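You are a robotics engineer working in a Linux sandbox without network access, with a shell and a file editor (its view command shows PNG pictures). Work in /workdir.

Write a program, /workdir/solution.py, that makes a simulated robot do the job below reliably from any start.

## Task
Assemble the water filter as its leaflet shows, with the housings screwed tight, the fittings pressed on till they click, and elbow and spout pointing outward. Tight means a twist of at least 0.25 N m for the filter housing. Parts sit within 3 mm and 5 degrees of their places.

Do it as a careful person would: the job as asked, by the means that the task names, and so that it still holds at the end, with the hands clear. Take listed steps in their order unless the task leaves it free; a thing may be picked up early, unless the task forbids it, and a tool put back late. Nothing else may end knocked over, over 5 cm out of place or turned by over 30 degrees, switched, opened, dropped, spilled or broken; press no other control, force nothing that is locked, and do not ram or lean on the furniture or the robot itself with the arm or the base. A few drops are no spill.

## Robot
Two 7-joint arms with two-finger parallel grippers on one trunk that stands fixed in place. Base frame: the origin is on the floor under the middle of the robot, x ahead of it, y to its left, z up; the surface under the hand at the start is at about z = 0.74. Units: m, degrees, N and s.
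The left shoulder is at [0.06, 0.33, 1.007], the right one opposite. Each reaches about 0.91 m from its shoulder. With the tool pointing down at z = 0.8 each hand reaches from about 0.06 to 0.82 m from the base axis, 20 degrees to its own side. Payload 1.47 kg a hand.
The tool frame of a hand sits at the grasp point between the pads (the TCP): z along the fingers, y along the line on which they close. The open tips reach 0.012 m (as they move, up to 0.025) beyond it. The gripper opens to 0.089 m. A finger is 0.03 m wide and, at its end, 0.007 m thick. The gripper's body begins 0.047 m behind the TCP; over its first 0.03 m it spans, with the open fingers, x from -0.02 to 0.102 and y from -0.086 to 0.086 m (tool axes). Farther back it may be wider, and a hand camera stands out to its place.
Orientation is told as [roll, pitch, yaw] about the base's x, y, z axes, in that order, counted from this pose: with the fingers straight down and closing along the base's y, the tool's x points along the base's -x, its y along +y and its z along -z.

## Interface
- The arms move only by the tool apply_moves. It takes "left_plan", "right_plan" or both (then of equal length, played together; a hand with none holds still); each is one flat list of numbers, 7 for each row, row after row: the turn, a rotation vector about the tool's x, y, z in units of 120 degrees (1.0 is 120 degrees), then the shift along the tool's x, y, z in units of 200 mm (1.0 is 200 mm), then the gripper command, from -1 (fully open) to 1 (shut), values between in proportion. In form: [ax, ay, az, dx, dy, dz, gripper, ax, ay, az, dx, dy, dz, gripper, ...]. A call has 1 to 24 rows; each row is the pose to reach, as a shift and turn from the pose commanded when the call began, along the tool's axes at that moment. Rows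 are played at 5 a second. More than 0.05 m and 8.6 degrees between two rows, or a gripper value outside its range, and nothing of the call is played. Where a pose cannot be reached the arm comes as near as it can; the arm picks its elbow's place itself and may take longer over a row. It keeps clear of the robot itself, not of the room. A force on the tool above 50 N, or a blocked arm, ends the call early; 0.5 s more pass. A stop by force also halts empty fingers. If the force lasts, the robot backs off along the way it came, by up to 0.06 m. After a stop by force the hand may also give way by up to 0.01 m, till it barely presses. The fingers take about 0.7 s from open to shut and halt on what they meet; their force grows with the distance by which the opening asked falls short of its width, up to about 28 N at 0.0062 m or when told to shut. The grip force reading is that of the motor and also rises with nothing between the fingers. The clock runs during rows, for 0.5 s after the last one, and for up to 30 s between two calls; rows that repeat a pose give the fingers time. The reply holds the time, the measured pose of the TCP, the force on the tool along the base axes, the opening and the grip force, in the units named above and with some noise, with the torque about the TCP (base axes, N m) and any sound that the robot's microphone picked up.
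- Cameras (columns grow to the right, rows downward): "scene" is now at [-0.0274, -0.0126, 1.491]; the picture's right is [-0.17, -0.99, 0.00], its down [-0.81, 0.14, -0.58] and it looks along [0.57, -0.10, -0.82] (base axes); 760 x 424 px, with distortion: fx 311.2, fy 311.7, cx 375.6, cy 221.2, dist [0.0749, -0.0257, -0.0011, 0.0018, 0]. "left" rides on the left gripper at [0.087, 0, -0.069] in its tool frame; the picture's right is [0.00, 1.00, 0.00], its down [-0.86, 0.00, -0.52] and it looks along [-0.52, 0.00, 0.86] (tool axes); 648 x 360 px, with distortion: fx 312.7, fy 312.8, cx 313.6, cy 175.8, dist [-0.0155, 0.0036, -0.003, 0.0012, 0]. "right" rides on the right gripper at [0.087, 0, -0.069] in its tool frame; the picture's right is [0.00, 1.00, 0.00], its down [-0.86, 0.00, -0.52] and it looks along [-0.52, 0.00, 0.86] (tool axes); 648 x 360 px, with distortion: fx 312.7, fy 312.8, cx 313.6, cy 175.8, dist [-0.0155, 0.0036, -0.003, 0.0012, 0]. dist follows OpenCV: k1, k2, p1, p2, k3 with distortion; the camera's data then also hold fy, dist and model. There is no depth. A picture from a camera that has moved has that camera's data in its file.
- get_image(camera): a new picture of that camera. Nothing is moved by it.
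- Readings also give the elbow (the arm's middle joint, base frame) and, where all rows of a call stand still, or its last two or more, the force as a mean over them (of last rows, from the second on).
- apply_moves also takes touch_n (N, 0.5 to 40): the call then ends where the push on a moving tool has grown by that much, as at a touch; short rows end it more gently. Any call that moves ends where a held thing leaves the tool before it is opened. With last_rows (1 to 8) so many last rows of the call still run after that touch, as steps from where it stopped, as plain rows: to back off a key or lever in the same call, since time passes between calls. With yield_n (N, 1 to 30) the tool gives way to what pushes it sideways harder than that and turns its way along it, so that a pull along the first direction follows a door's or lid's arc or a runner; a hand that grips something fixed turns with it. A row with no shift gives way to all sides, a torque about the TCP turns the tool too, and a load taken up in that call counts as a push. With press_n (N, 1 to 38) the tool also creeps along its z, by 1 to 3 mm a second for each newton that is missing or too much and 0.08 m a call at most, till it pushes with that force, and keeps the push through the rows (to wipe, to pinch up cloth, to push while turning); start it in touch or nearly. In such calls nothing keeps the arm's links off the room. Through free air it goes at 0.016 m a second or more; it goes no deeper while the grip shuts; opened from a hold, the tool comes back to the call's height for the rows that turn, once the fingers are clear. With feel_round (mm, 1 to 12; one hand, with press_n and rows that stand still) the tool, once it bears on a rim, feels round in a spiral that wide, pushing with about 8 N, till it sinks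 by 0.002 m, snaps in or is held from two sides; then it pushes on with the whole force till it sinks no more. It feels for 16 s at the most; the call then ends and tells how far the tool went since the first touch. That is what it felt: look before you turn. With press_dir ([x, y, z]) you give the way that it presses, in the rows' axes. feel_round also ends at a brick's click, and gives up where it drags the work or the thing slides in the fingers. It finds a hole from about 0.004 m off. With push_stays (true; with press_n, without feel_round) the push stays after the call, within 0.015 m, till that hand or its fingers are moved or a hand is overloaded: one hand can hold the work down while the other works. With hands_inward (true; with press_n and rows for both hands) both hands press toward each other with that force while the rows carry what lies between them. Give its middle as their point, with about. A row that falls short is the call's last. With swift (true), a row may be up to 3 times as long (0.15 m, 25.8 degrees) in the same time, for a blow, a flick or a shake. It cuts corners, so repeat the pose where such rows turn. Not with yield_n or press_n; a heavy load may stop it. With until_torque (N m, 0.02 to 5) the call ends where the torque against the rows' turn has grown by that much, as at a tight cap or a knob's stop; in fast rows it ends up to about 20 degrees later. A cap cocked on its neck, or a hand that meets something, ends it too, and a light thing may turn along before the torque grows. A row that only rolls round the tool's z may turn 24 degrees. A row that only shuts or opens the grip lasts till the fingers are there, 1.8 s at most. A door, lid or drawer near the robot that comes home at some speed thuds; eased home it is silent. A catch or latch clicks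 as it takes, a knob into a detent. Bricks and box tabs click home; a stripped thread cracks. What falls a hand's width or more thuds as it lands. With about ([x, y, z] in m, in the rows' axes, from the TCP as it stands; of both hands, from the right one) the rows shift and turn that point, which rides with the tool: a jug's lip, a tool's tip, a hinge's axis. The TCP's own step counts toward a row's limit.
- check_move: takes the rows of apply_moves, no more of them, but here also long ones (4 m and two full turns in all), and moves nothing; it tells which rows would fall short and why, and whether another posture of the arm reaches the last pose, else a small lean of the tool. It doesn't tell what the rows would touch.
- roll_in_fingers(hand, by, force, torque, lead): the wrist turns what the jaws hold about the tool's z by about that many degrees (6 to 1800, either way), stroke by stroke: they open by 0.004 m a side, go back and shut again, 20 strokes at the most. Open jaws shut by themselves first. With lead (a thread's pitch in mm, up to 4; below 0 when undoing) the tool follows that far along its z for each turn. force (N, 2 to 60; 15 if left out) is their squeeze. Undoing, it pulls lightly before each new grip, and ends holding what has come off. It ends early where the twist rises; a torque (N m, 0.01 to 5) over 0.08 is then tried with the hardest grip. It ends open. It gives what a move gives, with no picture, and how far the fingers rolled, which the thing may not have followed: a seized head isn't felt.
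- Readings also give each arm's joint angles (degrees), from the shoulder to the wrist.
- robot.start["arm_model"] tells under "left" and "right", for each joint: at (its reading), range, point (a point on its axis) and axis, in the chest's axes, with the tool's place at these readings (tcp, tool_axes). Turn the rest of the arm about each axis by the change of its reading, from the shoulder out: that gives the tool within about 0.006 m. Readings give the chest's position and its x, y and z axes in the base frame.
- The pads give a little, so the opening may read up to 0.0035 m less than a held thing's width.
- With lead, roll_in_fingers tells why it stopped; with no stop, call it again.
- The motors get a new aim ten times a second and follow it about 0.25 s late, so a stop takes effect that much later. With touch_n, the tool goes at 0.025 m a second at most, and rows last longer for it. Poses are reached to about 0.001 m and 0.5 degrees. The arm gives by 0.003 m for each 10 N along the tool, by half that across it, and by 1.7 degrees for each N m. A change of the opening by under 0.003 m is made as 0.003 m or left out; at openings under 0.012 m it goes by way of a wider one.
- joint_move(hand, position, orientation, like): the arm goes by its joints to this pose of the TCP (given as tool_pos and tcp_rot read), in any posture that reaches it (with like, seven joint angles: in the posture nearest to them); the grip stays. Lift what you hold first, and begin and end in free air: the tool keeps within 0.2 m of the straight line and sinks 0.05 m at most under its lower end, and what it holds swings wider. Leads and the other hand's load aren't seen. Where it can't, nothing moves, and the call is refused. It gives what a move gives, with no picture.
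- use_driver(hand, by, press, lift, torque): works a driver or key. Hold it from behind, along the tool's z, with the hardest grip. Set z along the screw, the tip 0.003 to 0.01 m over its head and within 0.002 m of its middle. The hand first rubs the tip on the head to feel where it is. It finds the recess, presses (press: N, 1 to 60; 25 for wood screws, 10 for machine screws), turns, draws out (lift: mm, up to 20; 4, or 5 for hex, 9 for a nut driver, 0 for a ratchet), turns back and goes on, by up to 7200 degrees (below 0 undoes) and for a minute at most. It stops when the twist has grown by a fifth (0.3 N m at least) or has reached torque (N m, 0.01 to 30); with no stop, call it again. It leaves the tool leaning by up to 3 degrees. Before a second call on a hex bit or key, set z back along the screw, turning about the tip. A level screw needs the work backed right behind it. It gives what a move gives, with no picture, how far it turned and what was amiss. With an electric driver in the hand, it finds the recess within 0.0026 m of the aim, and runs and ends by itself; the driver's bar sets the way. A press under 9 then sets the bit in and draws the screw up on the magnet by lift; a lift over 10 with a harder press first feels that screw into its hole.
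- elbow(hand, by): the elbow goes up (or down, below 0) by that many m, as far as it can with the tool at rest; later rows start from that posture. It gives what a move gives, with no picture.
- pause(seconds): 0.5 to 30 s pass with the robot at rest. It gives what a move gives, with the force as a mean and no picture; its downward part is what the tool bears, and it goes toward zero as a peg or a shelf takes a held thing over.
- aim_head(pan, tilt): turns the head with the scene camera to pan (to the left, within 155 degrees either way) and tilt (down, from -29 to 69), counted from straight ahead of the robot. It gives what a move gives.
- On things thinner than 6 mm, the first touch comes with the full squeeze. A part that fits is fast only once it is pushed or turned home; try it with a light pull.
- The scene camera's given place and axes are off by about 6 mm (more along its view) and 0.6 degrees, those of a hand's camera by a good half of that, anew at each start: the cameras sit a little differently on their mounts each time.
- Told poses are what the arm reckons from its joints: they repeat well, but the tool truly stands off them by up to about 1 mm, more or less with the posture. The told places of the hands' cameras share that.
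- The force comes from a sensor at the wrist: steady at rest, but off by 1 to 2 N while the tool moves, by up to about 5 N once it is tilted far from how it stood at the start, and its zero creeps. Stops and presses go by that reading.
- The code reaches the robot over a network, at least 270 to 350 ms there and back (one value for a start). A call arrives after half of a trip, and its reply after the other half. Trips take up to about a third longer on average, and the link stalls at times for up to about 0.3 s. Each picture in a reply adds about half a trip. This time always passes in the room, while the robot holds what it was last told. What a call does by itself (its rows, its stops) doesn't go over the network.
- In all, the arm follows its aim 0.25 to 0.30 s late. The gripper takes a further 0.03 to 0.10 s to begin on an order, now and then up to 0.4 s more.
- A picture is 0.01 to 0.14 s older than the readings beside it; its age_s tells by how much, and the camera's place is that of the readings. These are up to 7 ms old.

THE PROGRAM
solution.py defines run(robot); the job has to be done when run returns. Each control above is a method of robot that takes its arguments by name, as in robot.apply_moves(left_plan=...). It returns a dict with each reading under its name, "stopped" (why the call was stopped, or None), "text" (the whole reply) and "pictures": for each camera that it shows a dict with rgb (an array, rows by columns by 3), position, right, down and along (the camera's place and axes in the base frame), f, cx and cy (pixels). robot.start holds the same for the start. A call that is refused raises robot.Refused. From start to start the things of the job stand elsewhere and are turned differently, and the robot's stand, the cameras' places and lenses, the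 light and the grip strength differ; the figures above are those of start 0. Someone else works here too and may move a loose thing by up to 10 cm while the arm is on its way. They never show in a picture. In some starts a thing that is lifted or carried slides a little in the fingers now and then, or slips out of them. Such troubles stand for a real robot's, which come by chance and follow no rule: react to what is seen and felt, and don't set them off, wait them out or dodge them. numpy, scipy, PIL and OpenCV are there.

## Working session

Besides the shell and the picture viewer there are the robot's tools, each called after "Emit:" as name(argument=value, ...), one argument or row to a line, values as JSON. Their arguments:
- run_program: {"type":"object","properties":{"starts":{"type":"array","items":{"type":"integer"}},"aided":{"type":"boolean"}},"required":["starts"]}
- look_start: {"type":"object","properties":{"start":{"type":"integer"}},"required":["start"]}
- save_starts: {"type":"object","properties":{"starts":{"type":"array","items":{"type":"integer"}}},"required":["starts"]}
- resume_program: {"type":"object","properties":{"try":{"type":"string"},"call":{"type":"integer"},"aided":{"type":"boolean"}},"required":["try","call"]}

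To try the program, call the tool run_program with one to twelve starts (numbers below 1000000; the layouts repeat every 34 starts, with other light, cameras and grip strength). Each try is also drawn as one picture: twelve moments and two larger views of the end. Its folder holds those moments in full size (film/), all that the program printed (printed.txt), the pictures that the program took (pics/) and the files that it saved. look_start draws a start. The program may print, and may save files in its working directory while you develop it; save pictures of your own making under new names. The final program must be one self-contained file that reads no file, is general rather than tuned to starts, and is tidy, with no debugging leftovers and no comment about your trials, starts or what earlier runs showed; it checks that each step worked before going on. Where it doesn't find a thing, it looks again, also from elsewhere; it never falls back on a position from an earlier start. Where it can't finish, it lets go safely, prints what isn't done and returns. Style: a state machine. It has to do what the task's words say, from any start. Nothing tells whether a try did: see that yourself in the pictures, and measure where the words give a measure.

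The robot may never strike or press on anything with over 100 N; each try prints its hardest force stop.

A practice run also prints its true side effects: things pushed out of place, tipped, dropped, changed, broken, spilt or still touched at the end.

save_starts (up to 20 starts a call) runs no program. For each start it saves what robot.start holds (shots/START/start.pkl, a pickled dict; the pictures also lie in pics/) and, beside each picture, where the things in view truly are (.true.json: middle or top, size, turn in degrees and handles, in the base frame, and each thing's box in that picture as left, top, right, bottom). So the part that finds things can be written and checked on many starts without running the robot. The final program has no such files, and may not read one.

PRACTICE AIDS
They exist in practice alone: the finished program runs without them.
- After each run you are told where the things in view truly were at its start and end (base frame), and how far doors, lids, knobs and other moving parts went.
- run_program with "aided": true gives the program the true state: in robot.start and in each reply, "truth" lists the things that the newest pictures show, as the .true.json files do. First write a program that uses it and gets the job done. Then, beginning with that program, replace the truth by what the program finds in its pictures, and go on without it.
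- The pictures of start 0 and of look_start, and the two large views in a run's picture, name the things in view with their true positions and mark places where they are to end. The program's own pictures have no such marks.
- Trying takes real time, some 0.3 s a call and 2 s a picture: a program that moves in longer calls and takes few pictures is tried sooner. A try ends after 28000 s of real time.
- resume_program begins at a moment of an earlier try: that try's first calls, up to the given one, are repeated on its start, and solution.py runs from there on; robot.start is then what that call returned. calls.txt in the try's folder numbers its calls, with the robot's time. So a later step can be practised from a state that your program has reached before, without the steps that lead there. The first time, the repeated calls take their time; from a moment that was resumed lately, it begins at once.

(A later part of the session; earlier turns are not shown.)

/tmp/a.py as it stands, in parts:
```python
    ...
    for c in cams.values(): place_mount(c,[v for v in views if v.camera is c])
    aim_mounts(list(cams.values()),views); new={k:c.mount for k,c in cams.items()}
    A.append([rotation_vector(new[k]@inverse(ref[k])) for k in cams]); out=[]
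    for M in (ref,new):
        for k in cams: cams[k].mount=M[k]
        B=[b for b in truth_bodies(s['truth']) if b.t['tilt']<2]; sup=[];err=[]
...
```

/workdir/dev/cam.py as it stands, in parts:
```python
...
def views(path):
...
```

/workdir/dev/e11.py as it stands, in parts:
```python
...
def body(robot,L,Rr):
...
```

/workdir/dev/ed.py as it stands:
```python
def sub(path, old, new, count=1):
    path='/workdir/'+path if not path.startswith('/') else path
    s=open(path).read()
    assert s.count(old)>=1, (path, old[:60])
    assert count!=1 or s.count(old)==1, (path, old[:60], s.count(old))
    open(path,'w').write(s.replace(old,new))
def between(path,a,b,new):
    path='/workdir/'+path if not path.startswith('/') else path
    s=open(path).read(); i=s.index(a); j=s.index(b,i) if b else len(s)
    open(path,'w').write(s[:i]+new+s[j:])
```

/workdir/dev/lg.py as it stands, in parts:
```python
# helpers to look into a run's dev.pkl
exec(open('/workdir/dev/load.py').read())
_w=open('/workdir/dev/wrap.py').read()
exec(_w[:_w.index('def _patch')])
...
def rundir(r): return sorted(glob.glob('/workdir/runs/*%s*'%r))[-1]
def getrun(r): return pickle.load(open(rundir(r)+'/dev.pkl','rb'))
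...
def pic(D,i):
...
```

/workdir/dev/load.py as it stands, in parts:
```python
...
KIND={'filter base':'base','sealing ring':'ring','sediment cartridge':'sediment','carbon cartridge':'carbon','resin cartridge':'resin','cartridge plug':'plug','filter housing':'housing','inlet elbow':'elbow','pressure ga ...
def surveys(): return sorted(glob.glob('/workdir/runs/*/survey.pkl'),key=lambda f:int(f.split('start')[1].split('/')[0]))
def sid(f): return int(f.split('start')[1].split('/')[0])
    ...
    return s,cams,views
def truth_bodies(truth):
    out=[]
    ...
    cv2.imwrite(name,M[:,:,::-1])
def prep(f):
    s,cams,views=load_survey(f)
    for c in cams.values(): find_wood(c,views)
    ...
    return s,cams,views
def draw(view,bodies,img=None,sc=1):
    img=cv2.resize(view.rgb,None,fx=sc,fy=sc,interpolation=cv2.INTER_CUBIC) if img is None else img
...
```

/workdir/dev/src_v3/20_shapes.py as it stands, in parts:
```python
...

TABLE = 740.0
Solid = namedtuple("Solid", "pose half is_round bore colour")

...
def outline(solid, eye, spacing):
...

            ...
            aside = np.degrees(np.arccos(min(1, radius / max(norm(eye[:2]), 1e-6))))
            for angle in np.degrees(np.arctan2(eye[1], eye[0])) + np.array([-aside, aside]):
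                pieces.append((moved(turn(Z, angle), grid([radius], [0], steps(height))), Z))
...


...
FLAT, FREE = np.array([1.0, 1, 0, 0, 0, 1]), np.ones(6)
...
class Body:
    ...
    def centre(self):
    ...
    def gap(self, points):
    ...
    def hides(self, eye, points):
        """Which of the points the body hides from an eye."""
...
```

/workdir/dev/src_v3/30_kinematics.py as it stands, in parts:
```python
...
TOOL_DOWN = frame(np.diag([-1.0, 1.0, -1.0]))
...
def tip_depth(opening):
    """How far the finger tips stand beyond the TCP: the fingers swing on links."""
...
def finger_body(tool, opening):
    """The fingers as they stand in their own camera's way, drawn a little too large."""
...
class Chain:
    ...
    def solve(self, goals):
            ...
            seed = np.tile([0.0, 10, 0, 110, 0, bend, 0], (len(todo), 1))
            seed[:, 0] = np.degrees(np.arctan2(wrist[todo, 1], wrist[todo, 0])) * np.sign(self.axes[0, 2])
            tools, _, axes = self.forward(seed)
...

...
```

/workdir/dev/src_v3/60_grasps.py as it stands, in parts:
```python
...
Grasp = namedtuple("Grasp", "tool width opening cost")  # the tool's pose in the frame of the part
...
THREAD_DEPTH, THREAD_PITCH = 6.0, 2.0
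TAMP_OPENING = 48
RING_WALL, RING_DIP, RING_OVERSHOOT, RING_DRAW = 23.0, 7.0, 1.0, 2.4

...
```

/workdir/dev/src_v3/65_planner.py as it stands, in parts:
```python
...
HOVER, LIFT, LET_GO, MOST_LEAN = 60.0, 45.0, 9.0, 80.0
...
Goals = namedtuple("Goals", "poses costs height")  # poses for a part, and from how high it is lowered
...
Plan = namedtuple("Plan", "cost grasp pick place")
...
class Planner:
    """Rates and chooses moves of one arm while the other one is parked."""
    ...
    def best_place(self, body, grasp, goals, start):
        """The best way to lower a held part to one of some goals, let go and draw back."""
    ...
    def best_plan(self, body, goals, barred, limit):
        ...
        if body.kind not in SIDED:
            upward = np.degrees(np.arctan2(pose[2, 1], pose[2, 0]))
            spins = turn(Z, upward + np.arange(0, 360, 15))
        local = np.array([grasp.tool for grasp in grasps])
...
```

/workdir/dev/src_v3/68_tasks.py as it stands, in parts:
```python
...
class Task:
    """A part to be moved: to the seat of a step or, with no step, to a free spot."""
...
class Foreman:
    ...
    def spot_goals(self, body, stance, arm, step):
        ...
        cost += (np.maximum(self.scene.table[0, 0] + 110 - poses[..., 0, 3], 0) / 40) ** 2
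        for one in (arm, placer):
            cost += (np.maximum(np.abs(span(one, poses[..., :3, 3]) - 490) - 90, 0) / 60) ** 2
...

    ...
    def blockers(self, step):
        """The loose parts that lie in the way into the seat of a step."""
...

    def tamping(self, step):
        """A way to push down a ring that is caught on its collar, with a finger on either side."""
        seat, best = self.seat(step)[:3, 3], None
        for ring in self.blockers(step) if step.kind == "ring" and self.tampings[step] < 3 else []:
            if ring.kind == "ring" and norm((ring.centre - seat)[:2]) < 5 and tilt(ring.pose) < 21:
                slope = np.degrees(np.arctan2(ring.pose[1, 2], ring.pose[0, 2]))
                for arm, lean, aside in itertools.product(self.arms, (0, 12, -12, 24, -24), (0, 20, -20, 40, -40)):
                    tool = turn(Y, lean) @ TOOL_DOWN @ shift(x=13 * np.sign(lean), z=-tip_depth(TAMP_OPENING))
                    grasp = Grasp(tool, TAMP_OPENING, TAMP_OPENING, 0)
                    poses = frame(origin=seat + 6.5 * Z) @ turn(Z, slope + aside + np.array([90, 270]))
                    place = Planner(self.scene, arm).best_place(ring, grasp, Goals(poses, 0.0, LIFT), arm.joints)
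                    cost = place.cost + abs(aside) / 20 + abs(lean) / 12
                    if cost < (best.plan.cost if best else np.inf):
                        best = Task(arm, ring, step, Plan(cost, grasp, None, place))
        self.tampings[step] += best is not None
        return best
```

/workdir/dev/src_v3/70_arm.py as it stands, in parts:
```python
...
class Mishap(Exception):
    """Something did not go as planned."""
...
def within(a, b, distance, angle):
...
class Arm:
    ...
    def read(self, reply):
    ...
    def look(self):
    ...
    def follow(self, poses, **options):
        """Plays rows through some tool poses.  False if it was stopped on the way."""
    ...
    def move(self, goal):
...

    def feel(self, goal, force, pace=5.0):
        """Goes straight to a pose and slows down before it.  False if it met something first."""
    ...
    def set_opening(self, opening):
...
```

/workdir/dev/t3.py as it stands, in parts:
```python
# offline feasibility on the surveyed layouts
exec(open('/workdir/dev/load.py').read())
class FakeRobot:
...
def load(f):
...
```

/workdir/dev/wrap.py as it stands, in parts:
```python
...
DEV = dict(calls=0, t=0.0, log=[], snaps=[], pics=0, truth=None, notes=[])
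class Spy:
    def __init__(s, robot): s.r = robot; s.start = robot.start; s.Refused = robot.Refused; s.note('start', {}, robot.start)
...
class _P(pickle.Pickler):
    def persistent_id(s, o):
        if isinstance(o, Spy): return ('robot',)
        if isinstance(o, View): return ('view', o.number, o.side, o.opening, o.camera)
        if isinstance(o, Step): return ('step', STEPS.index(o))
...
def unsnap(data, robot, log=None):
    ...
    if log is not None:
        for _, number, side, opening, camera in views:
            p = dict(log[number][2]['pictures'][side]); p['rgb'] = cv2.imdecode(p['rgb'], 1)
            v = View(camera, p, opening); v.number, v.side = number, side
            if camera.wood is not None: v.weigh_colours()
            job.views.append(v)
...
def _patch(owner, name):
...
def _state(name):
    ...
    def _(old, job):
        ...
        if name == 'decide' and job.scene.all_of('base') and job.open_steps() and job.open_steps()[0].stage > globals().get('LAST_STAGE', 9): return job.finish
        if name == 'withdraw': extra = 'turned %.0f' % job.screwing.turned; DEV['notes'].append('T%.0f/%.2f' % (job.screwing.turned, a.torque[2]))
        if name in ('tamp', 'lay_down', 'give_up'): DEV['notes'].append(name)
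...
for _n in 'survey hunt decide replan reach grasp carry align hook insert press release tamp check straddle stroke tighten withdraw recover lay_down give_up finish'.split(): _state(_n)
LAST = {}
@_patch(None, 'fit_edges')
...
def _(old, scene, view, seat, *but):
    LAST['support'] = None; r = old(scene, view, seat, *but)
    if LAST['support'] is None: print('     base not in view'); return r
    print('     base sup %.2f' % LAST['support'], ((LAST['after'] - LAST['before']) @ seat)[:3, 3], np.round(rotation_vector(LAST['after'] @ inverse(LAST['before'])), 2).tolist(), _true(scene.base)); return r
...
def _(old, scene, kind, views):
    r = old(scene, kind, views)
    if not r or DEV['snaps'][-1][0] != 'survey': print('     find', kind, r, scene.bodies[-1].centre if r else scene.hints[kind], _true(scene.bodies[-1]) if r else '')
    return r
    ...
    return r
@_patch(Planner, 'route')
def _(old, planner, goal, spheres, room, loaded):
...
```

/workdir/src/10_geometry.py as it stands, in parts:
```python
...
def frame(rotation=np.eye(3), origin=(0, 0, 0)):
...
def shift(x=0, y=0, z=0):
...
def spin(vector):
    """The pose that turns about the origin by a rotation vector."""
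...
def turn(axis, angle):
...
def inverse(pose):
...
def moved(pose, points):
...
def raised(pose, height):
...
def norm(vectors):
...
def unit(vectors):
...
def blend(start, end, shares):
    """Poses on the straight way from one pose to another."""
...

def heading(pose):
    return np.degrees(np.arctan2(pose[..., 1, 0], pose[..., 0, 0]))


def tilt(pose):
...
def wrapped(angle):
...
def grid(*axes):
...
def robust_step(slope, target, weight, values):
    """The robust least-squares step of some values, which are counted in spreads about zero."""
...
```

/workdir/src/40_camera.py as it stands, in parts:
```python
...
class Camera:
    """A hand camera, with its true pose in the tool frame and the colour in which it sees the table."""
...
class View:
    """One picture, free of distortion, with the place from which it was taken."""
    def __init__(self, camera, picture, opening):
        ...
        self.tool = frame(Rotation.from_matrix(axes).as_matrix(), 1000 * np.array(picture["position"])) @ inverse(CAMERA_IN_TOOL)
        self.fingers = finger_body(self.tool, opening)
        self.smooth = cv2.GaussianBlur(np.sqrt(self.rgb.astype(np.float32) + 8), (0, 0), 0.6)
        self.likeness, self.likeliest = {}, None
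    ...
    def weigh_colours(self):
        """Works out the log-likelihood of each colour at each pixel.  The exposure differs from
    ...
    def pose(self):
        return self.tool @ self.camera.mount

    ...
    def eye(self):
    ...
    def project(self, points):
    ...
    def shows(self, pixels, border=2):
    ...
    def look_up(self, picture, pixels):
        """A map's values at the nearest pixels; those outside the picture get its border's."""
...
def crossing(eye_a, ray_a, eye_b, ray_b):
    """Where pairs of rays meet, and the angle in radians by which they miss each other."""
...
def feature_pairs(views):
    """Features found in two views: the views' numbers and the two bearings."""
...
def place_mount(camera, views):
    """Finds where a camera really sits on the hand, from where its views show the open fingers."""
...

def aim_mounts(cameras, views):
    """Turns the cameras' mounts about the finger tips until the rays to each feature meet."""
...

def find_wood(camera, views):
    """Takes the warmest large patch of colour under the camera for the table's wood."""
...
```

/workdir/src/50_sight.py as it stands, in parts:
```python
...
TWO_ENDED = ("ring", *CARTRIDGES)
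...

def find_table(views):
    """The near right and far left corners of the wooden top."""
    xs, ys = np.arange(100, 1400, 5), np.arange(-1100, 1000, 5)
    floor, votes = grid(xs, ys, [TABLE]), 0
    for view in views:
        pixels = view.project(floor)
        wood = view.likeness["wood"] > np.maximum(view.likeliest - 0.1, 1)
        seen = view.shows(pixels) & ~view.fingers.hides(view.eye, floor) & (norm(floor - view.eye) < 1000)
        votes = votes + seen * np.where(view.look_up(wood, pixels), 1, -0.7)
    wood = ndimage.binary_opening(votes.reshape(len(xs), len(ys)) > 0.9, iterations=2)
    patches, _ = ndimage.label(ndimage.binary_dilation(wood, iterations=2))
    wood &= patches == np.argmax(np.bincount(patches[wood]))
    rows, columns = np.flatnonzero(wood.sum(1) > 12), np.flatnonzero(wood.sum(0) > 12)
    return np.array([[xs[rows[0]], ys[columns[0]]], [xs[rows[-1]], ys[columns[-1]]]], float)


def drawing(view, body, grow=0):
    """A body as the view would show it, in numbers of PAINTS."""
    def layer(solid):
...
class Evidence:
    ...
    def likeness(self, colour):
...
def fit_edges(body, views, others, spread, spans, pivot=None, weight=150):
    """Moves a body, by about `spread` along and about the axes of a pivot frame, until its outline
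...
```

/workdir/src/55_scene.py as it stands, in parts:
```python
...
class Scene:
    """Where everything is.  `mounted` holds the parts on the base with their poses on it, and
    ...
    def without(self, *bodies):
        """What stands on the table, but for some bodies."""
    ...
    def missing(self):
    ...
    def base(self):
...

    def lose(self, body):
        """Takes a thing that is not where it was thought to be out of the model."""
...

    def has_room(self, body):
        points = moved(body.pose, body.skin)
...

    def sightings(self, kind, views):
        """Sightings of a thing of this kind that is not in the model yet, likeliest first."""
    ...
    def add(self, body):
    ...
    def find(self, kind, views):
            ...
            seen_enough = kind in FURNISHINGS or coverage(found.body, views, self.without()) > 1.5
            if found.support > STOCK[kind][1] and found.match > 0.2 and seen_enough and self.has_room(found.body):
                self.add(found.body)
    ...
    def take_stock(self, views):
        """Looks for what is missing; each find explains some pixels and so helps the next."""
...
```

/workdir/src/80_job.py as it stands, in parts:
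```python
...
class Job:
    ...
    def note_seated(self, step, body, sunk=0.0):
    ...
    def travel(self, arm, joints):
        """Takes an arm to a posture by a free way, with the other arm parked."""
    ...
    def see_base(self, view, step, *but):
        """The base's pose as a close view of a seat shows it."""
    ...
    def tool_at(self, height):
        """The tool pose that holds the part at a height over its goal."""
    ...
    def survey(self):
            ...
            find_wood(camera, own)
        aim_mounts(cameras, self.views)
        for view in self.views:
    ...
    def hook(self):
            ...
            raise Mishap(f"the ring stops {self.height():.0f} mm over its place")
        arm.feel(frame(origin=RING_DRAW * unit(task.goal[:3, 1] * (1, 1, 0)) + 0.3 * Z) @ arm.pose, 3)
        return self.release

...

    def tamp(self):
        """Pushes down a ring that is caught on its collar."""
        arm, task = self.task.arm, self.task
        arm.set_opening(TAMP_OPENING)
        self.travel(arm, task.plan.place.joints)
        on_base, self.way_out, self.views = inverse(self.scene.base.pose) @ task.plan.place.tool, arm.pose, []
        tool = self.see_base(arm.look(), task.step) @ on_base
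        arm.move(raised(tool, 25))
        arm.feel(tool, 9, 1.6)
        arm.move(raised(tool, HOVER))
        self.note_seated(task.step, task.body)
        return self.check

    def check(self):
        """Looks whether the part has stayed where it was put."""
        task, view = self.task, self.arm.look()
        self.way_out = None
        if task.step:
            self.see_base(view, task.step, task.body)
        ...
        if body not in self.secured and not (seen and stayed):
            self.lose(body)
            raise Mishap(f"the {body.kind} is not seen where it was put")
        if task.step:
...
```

```bash
cd /workdir && cat > /tmp/e.py <<'EOF'
exec(open('/workdir/dev/ed.py').read())
f='src/40_camera.py'
between(f,'def aim_mounts','def find_wood','''def reconcile(views, cameras=()):
    """Nudges the views, and turns the mounts of some cameras about the finger tips, until the
    rays to each feature meet and the features of the table top lie at its height."""
    tools, mounts = np.array([view.tool for view in views]), np.array([view.camera.mount for view in views])
    owned = np.array([[view.camera is camera for camera in cameras] for view in views], float)

    def corrections(values):
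        own, turns = values[:6 * len(views)].reshape(-1, 6), 0.3 * values[6 * len(views):].reshape(-1, 3)
        return frame(origin=0.25 * own[:, :3]) @ spin(0.025 * own[:, 3:]), turns

    def meet(values):
        nudges, turns = corrections(values)
        poses = tools @ nudges @ spin(owned @ turns) @ mounts
        a, b = poses[pairs[:, 0].astype(int)], poses[pairs[:, 1].astype(int)]
        points, miss = crossing(a[:, :3, 3], np.einsum("nij,nj->ni", a[:, :3, :3], pairs[:, 2:5]),
                                b[:, :3, 3], np.einsum("nij,nj->ni", b[:, :3, :3], pairs[:, 5:8]))
        return np.array([miss * views[0].camera.matrix[0, 0], 0.3 * (points[:, 2] - TABLE)])

    values, pairs = np.zeros(6 * len(views) + 3 * len(cameras)), feature_pairs(views)
    miss, height = meet(values)
    pairs = pairs[(np.abs(miss) < 10) & (height > -8) & (height < 100)]
    for number in range(4):
        misfit = meet(values)
        slope = np.transpose([(meet(values + step) - misfit).ravel() for step in 0.01 * np.eye(len(values))]) / 0.01
        on_table = (np.abs(misfit) < 1).all(0) & (number > 1)
        values += robust_step(slope, -misfit.ravel(), np.r_[np.ones(len(pairs)), on_table], values)
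    nudges, turns = corrections(values)
    for view, nudge in zip(views, nudges):
        view.nudge = nudge
    for camera, turned in zip(cameras, turns):
        camera.mount = spin(turned) @ camera.mount


''')
sub(f,'return self.tool @ self.camera.mount','return self.tool @ self.nudge @ self.camera.mount')
sub(f,'''        self.fingers = finger_body(self.tool, opening)
''','''        self.fingers, self.nudge = finger_body(self.tool, opening), np.eye(4)
''')
sub('src/80_job.py','aim_mounts(cameras, self.views)','reconcile(self.views, cameras)')
EOF
python /tmp/e.py; sed -i 's/aim_mounts(list(cams.values()),views); new=/t=time.time(); reconcile(views,list(cams.values())); N=[v.nudge for v in views]; print("%.1f s"%(time.time()-t),np.std([n[:3,3] for n in N],0),np.std(rotation_vector(np.array(N)),0),end=" "); new=/; s/        for k in cams: cams\[k\].mount=M\[k\]/        for k in cams: cams[k].mount=M[k]\n        for v,n in zip(views,N): v.nudge=n if M is new else np.eye(4)/' /tmp/a.py; python /tmp/a.py
```

```text
1.6 s [0.08 0.14 0.06] [0.01 0.01 0.01] 34 [-0.04  0.01 -0.03 -0.08 -0.2   0.04] [ 0.84 -0.64 -0.62  0.79 -0.61 -0.57]
1.5 s [0.1  0.07 0.07] [0.01 0.01 0.  ] 35 [-0.01  0.05  0.01 -0.22 -0.06  0.09] [ 0.81 -1.32 -0.5   0.79 -1.24 -0.54]
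1.1 s [0.02 0.04 0.03] [0. 0. 0.] 36 [ 0.17  0.05 -0.06 -0.12 -0.13 -0.17] [ 0.81  0.24  1.49  0.79 -0.15  1.57]
1.3 s [0.07 0.04 0.05] [0. 0. 0.] 37 [ 0.03 -0.03 -0.16 -0.14  0.01  0.05] [ 0.84  0.42 -0.7   0.81  0.38 -0.95]
1.2 s [0.05 0.07 0.05] [0. 0. 0.] 38 [-0.04  0.02 -0.08 -0.23  0.01 -0.07] [ 0.81 -0.02 -1.47  0.79 -0.17 -1.34]
1.0 s [0.06 0.03 0.05] [0. 0. 0.] 39 [-0.01 -0.01 -0.11 -0.05 -0.01 -0.05] [ 0.76 -0.14 -0.16  0.73 -0.15 -0.08]
1.0 s [0.03 0.04 0.06] [0. 0. 0.] 40 [-0.09  0.03 -0.02 -0.12  0.02 -0.06] [ 0.83 -0.02  0.65  0.82 -0.11  0.66]
1.1 s [0.07 0.08 0.06] [0.   0.01 0.  ] 41 [-0.05  0.06  0.   -0.14 -0.21 -0.05] [ 0.74 -0.62  0.03  0.74 -0.73 -0.04]
0.9 s [0.07 0.04 0.07] [0.   0.01 0.  ] 42 [-0.06  0.11 -0.1  -0.13  0.02  0.  ] [ 0.77  0.03  1.54  0.75 -0.03  1.75]
1.1 s [0.04 0.07 0.06] [0. 0. 0.] 43 [-0.04 -0.05  0.04 -0.1   0.09  0.01] [ 0.78 -0.21 -0.32  0.77 -0.21 -0.48]
1.0 s [0.1  0.06 0.07] [0.   0.01 0.  ] 44 [-0.    0.05  0.01 -0.14  0.12  0.07] [ 0.84 -1.8   0.28  0.82 -1.59  0.21]
1.2 s [0.06 0.1  0.05] [0.01 0.   0.  ] 45 [ 0.11 -0.03 -0.08 -0.03 -0.03  0.21] [ 0.79 -0.73 -1.4   0.71 -0.62 -1.62]
[[-0.    0.02 -0.05]
 [-0.13 -0.03  0.01]] [[0.07 0.04 0.06]
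 [0.06 0.1  0.09]] [ 0.8  -0.4  -0.1   0.78 -0.44 -0.12] [0.03 0.62 0.93 0.03 0.53 1.  ]
```

```bash
cd /workdir && sed -i 's/0.25 \* own\[:, :3\]) @ spin(0.025/1.5 * own[:, :3]) @ spin(0.15/' src/40_camera.py && python /tmp/a.py
```

```text
1.5 s [0.51 0.51 0.28] [0.04 0.03 0.03] 34 [-0.03  0.06  0.04 -0.04 -0.16  0.13] [ 0.84 -0.64 -0.62  0.79 -0.58 -0.03]
1.4 s [0.41 0.29 0.32] [0.03 0.04 0.02] 35 [-0.03  0.04 -0.03 -0.27 -0.    0.14] [ 0.81 -1.32 -0.5   0.79 -1.06 -0.2 ]
0.9 s [0.2  0.27 0.36] [0.02 0.02 0.03] 36 [ 0.2   0.03  0.02 -0.11 -0.15 -0.21] [ 0.81  0.24  1.49  0.8  -0.28  1.45]
1.2 s [0.38 0.27 0.35] [0.03 0.03 0.03] 37 [ 0.01 -0.06 -0.14 -0.14  0.04  0.07] [ 0.84  0.42 -0.7   0.81  0.52 -0.68]
1.2 s [0.39 0.35 0.49] [0.03 0.03 0.02] 38 [-0.09 -0.02 -0.17 -0.23  0.01 -0.08] [ 0.81 -0.02 -1.47  0.79 -0.31 -0.83]
1.1 s [0.42 0.22 0.35] [0.03 0.04 0.04] 39 [ 0.02 -0.03 -0.15 -0.03  0.    0.02] [ 0.76 -0.14 -0.16  0.72  0.01  0.03]
1.0 s [0.28 0.33 0.35] [0.03 0.04 0.03] 40 [-0.16  0.01  0.05 -0.12  0.06  0.05] [ 0.83 -0.02  0.65  0.8   0.06  0.61]
1.1 s [0.32 0.24 0.24] [0.02 0.03 0.03] 41 [-0.05  0.03  0.02 -0.09 -0.2  -0.03] [ 0.74 -0.62  0.03  0.74 -0.85 -0.04]
0.9 s [0.35 0.22 0.35] [0.03 0.03 0.02] 42 [-0.06  0.1  -0.08 -0.08  0.07  0.05] [ 0.77  0.03  1.54  0.76 -0.09  1.77]
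1.0 s [0.21 0.38 0.37] [0.02 0.05 0.03] 43 [-0.07 -0.07  0.08 -0.13  0.12  0.09] [ 0.78 -0.21 -0.32  0.78  0.1  -0.27]
1.0 s [0.29 0.32 0.28] [0.03 0.03 0.02] 44 [-0.01  0.01  0.09 -0.12  0.12  0.17] [ 0.84 -1.8   0.28  0.84 -1.23  0.27]
1.2 s [0.3  0.27 0.34] [0.03 0.03 0.02] 45 [ 0.08  0.01 -0.13 -0.05 -0.02  0.28] [ 0.79 -0.73 -1.4   0.73 -0.32 -1.38]
[[-0.02  0.01 -0.03]
 [-0.12 -0.01  0.06]] [[0.09 0.05 0.09]
 [0.07 0.1  0.12]] [ 0.8  -0.4  -0.1   0.78 -0.34  0.06] [0.03 0.62 0.93 0.03 0.49 0.86]
```

```bash
cd /workdir && cat > /tmp/e.py <<'EOF'
exec(open('/workdir/dev/ed.py').read())
f='src/50_sight.py'
between(f,'def find_table','def drawing','''def find_table(views):
    """The near right and far left corners of the wooden top."""
    xs, ys = np.arange(100, 1400, 5), np.arange(-1100, 1000, 5)
    floor, votes = grid(xs, ys, [TABLE]), 0
    for view in views:
        pixels = view.project(floor)
        wood = np.maximum(view.likeness["wood"], view.likeness["teal"] - 0.05) > np.maximum(view.likeliest - 0.1, 1)
        seen = view.shows(pixels) & ~view.fingers.hides(view.eye, floor) & (norm(floor - view.eye) < 1000)
        votes = votes + seen * np.where(view.look_up(wood, pixels), 1, -0.7)
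    wood = ndimage.binary_opening(votes.reshape(len(xs), len(ys)) > 0.9, iterations=2)
    corners = []
    for places, counts, size in zip((xs, ys), (wood.sum(1), wood.sum(0)), TABLE_SIZE):
        edge = np.convolve(np.minimum(counts, 30) - 8, np.ones(size // 5), "valid")
        corners.append(places[np.argmax(edge)] + np.array([0.0, size]))
    return np.transpose(corners)


''')
sub('src/20_shapes.py','TABLE = 740.0\n','TABLE, TABLE_SIZE = 740.0, (790, 1240)\n')
f='dev/load.py'
between(f,'def surveys():','def truth_bodies','''def surveys(): return sorted(glob.glob('/workdir/runs/*/survey.pkl'),key=sid)
def sid(f): return int(f.split('start')[1].split('/')[0])
def raw_survey(f):
    d=pickle.load(open(f,'rb')); s=d['start']
    cams={k:Camera(s['pictures'][k]) for k in ('left','right')}
    views=[View(cams[k],s['pictures'][k],1000*s[k+'_grip_width']) for k in cams]
    views+=[View(cams[k],p['pictures'][k],1000*r[k+'_grip_width']) for k,r,p in d['views']]
    return s,cams,views
def prep(f):
    s,cams,views=raw_survey(f); c=f[:-4]+'_cal2.pkl'
    if not os.path.exists(c):
        for cam in cams.values(): place_mount(cam,[v for v in views if v.camera is cam])
        reconcile(views,list(cams.values())); pickle.dump(({k:v.mount for k,v in cams.items()},[v.nudge for v in views]),open(c,'wb'))
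    M,N=pickle.load(open(c,'rb'))
    for k in cams: cams[k].mount=M[k]; find_wood(cams[k],[v for v in views if v.camera is cams[k]])
    for v,n in zip(views,N): v.nudge=n; v.weigh_colours()
    return s,cams,views
''')
between(f,'def prep(f):\n    s,cams,views=load_survey','def draw(','')
EOF
python /tmp/e.py; cat > dev/tosurvey.py <<'EOF'
# turns the first pictures of a run's dev.pkl into a survey.pkl
exec(open('/workdir/dev/lg.py').read())
for r in sys.argv[1:]:
    D=getrun(r); dec=lambda q:dict(q,pictures={k:dict(p,rgb=cv2.imdecode(p['rgb'],1)) for k,p in q['pictures'].items()})
    I=[i for i,l in enumerate(D['log']) if l[0]=='get_image'][:10]
    pickle.dump(dict(start=dec(D['log'][0][2]),views=[(D['log'][i][1]['camera'],D['log'][i-1][2],dec(D['log'][i][2])) for i in I]),open(rundir(r)+'/survey.pkl','wb'))
EOF
python dev/tosurvey.py 020_start46 020_start47 020_start48; cat > /tmp/a.py <<'EOF'
exec(open('/workdir/dev/lg.py').read())
for f in surveys():
    s,cams,views=prep(f); print(sid(f),find_table(views).ravel(),end=' | ')
for r in ('020_start46','020_start47','020_start48'):
    D=getrun(r); s,cams,views=prep(rundir(r)+'/survey.pkl'); E={'left':[],'right':[]}
    for i,(n,kw,q) in enumerate(D['log']):
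        if n=='get_image' and i>35:
            k=kw['camera']; v=View(cams[k],dict(q['pictures'][k],rgb=pic(D,i)),1000*D['log'][i-1][2][k+'_grip_width'])
            B=[b for b in truth_bodies(q['truth']) if b.t['tilt']<2 and b.centre[2]<800]
            for b in B:
                if norm(b.centre-v.eye)<260 and v.shows(v.project(b.centre[None]),30)[0] and b.kind!='base' and len(E[k])<40:
                    sup=fit_edges(b,[v],[o for o in B if o is not b],np.array([3,3,0,0,0,1.]),(9,4,2)); d=b.centre-1000*np.array(b.t['centre'])
                    if sup>.6: E[k].append([sup,*d[:2],*(v.tool[:3,:3].T@d)[:2]])
    print('\n',r,*[(k,len(e),np.mean(e,0),np.std(e,0)) for k,e in E.items() if e])
EOF
python /tmp/a.py
```

```text
34 [ 300. -710. 1090.  530.] | 35 [ 350. -660. 1140.  580.] | 36 [ 495. -610. 1285.  630.] | 37 [ 300. -615. 1090.  625.] | 38 [ 400. -610. 1190.  630.] | 39 [ 305. -810. 1095.  430.] | 40 [ 405. -610. 1195.  630.] | 41 [ 350. -660. 1140.  580.] | 42 [ 400. -610. 1190.  630.] | 43 [ 405. -615. 1195.  625.] | 44 [ 350. -660. 1140.  580.] | 45 [ 255. -765. 1045.  475.] | 46 [ 400. -610. 1190.  630.] | 47 [ 400. -610. 1190.  630.] | 48 [ 400. -560. 1190.  680.] | 
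 020_start46 ('left', 11, array([ 0.8, -0.7, -0.3, -0.5, -0.6]), array([0.1, 0.4, 0.3, 0.4, 0.4])) ('right', 8, array([ 0.8,  1.8,  0.4, -0.9,  0.2]), array([0.1, 0.8, 1.5, 1.7, 1.5]))

 020_start47 ('left', 18, array([ 0.8, -1.1, -0.5, -0.3, -1.1]), array([0.1, 0.5, 1. , 1.1, 0.5]))

 020_start48 ('left', 40, array([ 0.8, -0.8, -0.7, -0.3, -1. ]), array([0.1, 0.6, 0.4, 0.5, 0.6]))
```

```bash
cd /workdir
cat > /tmp/e.py <<'EOF'
exec(open('/workdir/dev/ed.py').read())
f='src/55_scene.py'
between(f,'    def has_room','    def sightings','''    def could_rest(self, body):
        """Whether a thing has room where it is sighted, and something to rest on."""
        points = moved(body.pose, body.skin)
        gaps = [other.gap(points) for other in self.without() if other.kind != "leaflet"]
        return all(np.mean(gap < -4) < 0.15 for gap in gaps) and np.min([points[:, 2] - TABLE, *gaps]) < 10

''')
sub(f,'self.has_room(','self.could_rest(')
f='src/60_grasps.py'
sub(f,'TAMP_OPENING = 48\n','TAMP_OPENING, TAMP_DRAG = 49, 6.0\n')
f='src/68_tasks.py'
between(f,'    def tamping',None,'''    def tamping(self, step):
        """A way to push down a ring that is caught on its collar, with a finger on either side."""
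        seat, best = self.seat(step)[:3, 3], None
        for ring in self.blockers(step) if step.kind == "ring" and self.tampings[step] < 4 else []:
            if ring.kind == "ring" and norm((ring.centre - seat)[:2]) < 8:
                downhill = 30 * ring.pose[:3, 2] + ring.centre - seat
                for arm, lean, aside in itertools.product(self.arms, (0, 12, -12, 24, -24), (0, 20, -20, 40, -40)):
                    tool = turn(Y, lean) @ TOOL_DOWN @ shift(x=13 * np.sign(lean), z=-tip_depth(TAMP_OPENING))
                    grasp = Grasp(tool, TAMP_OPENING, TAMP_OPENING, 0)
                    poses = frame(origin=seat + 6.5 * Z) @ turn(Z, azimuth_of(downhill) + aside + np.array([90, 270]))
                    place = Planner(self.scene, arm).best_place(ring, grasp, Goals(poses, 0.0, LIFT), arm.joints)
                    cost = place.cost + abs(aside) / 20 + abs(lean) / 12
                    if cost < (best.plan.cost if best else np.inf):
                        best = Task(arm, ring, step, Plan(cost, grasp, None, place))
        self.tampings[step] += best is not None
        return best
''')
sub(f,'''        for one in (arm, placer):''','''        cost[(norm(poses[..., :2, 3] - body.centre[:2]) < 100) & (step is None)] = np.inf
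        for one in (arm, placer):''')
sub('src/10_geometry.py','''def heading(pose):
    return np.degrees(np.arctan2(pose[..., 1, 0], pose[..., 0, 0]))
''','''def azimuth_of(vector):
    return np.degrees(np.arctan2(vector[..., 1], vector[..., 0]))


def heading(pose):
    return azimuth_of(pose[..., 0])
''')
sub('src/30_kinematics.py','np.degrees(np.arctan2(wrist[todo, 1], wrist[todo, 0]))','azimuth_of(wrist[todo])')
sub('src/20_shapes.py','np.degrees(np.arctan2(eye[1], eye[0]))','azimuth_of(eye)')
sub('src/65_planner.py','''            upward = np.degrees(np.arctan2(pose[2, 1], pose[2, 0]))
            spins = turn(Z, upward + np.arange(0, 360, 15))''','''            spins = turn(Z, azimuth_of(pose[2]) + np.arange(0, 360, 15))''')
sub('src/70_arm.py','''    def feel(self, goal''','''    def settle(self, goal):
        """Closes in on a nearby pose as exactly as the arm can."""
        for _ in range(3):
            if not within(self.pose, goal, 0.4, 0.6):
                self.follow([goal] * 3)

    def feel(self, goal''')
f='src/80_job.py'
sub(f,'''        arm.feel(frame(origin=RING_DRAW * unit(task.goal[:3, 1] * (1, 1, 0)) + 0.3 * Z) @ arm.pose, 3)
''','''        arm.settle(frame(origin=RING_DRAW * unit(task.goal[:3, 1] * (1, 1, 0))) @ self.tool_at(self.height() + 0.8))
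''')
between(f,'    def tamp(self):','    def check(self):','''    def tamp(self):
        """Frees a ring that is caught on its collar.  One finger presses its high side onto the
        rim and wipes it off; then both go down beside the collar."""
        arm, task = self.task.arm, self.task
        arm.set_opening(TAMP_OPENING)
        self.travel(arm, task.plan.place.joints)
        on_base, self.way_out, self.views = inverse(self.scene.base.pose) @ task.plan.place.tool, arm.pose, []
        tool = self.see_base(arm.look(), task.step) @ on_base
        start = tool @ shift(y=TAMP_DRAG * np.sign(tool[:3, 1] @ task.body.pose[:3, 2]))
        arm.move(raised(start, 28))
        arm.feel(raised(start, 9), 2.5, 1.6)
        arm.follow(blend(arm.pose, raised(tool, arm.pose[2, 3] - tool[2, 3] - 0.5), np.linspace(0, 1, 7)[1:]))
        arm.feel(tool, 9, 1.6)
        arm.move(raised(tool, HOVER))
        self.note_seated(task.step, task.body)
        return self.check

''')
sub(f,'''            self.lose(body)
            raise Mishap(f"the {body.kind} is not seen where it was put")''','''            if seen and body.kind == "ring":
                self.scene.unmount(body)
            else:
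                self.lose(body)
            raise Mishap(f"the {body.kind} is not seen where it was put")''')
sub('src/55_scene.py','''    def lose(self, body):''','''    def unmount(self, body):
        self.mounted.pop(body, None)
        body.freedom = FREE

    def lose(self, body):''')
f='dev/wrap.py'
sub(f,'''        if name == 'withdraw':''','''        if name == 'decide' and (DEV['t'] > globals().get('CAP', 2600) or time.time() - T0 > globals().get('REAL_CAP', 3300)): DEV['notes'].append('CAP'); return job.finish
        if name == 'decide' and 'ON_DECIDE' in globals(): ON_DECIDE(job)
        if name == 'withdraw':''')
sub(f,'''class Spy:''','''T0 = time.time()
class Spy:''')
sub(f,"o.opening, o.camera)","o.opening, o.camera, o.nudge)")
sub(f,"for _, number, side, opening, camera in views:","for _, number, side, opening, camera, *nudge in views:")
sub(f,"v.number, v.side = number, side\n","v.number, v.side, v.nudge = number, side, (nudge or [np.eye(4)])[0]\n")
sub(f,"scene.bodies[-1].centre if r else scene.hints[kind], _true","scene.bodies[-1].centre if r else np.ravel(scene.hints[kind]).astype(int), 'sup %.2f match %.2f' % (LAST['support'], LAST['match']), _true")
sub(f,"""@_patch(Planner, 'route')""","""@_patch(Arm, 'settle')
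def _(old, arm, goal):
    p = arm.pose; old(arm, goal); print('     settle from', (p - goal)[:3, 3], 'to', (arm.pose - goal)[:3, 3], 'F', arm.force)
@_patch(Planner, 'route')""")
sub(f,"LAST = {}","LAST = dict(support=0, match=0)")
sub(f,"LAST['support'] = None; r = old(scene, view, seat, *but)\n    if LAST['support'] is None:","LAST['support'] = -1; r = old(scene, view, seat, *but)\n    if LAST['support'] < 0:")
EOF
python /tmp/e.py; cat > /tmp/x.py <<'EOF'
LAST_STAGE=2; CAP=520; REAL_CAP=900
def ON_DECIDE(job):
    global RING_DIP, RING_OVERSHOOT, RING_DRAW
    n=len(job.seated); odd=int(job.scene.bodies[0].centre[0]*10)%2
    RING_DIP, RING_OVERSHOOT, RING_DRAW = [(6,1,2.2),(0,0,0),(0,0,2.2) if odd else (7,1,-1.8),(6,1,2.2)][n]
    print('VARIANT',RING_DIP, RING_OVERSHOOT, RING_DRAW)
EOF
cat > dev/t1.py <<'EOF'
# offline stock taking on all surveys: t1.py 0|1 [starts]
exec(open('/workdir/dev/load.py').read())
def test(f):
    t0=time.time(); s,cams,views=prep(f); scene=Scene(find_table(views)); T=truth_bodies(s['truth'])
    def err(b):
        C=[x for x in T if x.kind==b.kind]
        if not C: return 0,0
        x=min(C,key=lambda x:norm(x.centre-b.centre)); d=b.centre-1000*np.array(x.t['centre']); a=tilt(b.pose)
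        if b.kind=='base': return norm(d[:2]),abs(wrapped(heading(b.pose)-x.t['yaw']))
        return norm(d),abs(min(a,180-a)-min(x.t['tilt'],180-x.t['tilt'])) if b.kind in TWO_ENDED else abs(a-x.t['tilt'])
    old=scene.sightings; log=[]
    def spy(kind,views):
        for o in old(kind,views):
            log.append([o,False]); yield o
    scene.sightings=spy; add=scene.add
    def spy2(b): log[-1][1]=True; add(b)
    scene.add=spy2
    scene.take_stock(views)
    for o,ok in log: print('S',sid(f),o.body.kind.replace(' ','_'),int(ok),'%.2f %.2f %.2f'%o[:3],'%.1f %.1f'%err(o.body),*o.body.centre.astype(int))
    if scene.missing(): print('M',sid(f),scene.missing())
    print('T',sid(f),'%.0f'%(time.time()-t0),flush=True)
    pickle.dump(dict(table=scene.table,bodies=[(b.kind,b.pose,b.freedom) for b in scene.bodies]),open(f[:-4]+'_found.pkl','wb'))
FS=[f for f in surveys() if len(sys.argv)<3 or str(sid(f)) in sys.argv[2:]]
for f in FS[int(sys.argv[1])::2]: test(f)
EOF
cat > dev/t1.sh <<'EOF'
#!/bin/bash
cd /workdir; export OMP_NUM_THREADS=1 OPENBLAS_NUM_THREADS=1
python dev/t1.py 0 "$@" > /tmp/t1a.txt 2>&1 & python dev/t1.py 1 "$@" > /tmp/t1b.txt 2>&1; wait
cat /tmp/t1a.txt /tmp/t1b.txt > /tmp/t1.txt
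grep -v '^[ST] ' /tmp/t1.txt; echo "accepted but off:"; awk '$1=="S" && $4==1 && ($8>4.5 || $9>8)' /tmp/t1.txt
echo "min support accepted / max support of wrong:"; awk '$1=="S"{ if($4==1 && $8<4.5){ if(!($3 in m)||$7<m[$3]) m[$3]=$7 } else if($8>12 && $6>0.2){ if($7>w[$3]) w[$3]=$7 } } END{for(k in m) printf "%s %s/%s; ",k,m[k],w[k]; print ""}' /tmp/t1.txt; awk '$1=="T"{printf "%s:%ss ",$2,$3}' /tmp/t1.txt
EOF
chmod +x dev/t1.sh; dev/t1.sh
```

```text
M 38 ['elbow']
M 40 ['elbow']
M 42 ['resin']
M 44 ['gauge']
M 46 ['carbon', 'housing']
M 35 ['housing', 'gauge', 'elbow']
M 39 ['housing']
M 45 ['carbon', 'knob', 'elbow']
M 47 ['plug']
accepted but off:
S 36 gauge 1 1.32 0.73 0.77 2.8 9.6 640 -285 765
S 42 elbow 1 0.90 0.64 0.64 0.7 9.7 435 -134 748
S 46 elbow 1 0.65 0.69 0.63 1.0 15.0 525 144 748
min support accepted / max support of wrong:
gauge 0.77/0.49; sediment 0.86/0.36; spout_board 0.49/; base 0.47/; ring 0.73/; leaflet 0.34/; spout 0.38/; knob 0.78/; carbon 0.78/0.54; resin 0.75/; elbow 0.63/0.80; plug 0.59/; housing 0.34/0.54; 
34:30s 36:28s 38:31s 40:31s 42:34s 44:34s 46:37s 48:39s 35:36s 37:31s 39:34s 41:30s 43:30s 45:37s 47:33s 
```

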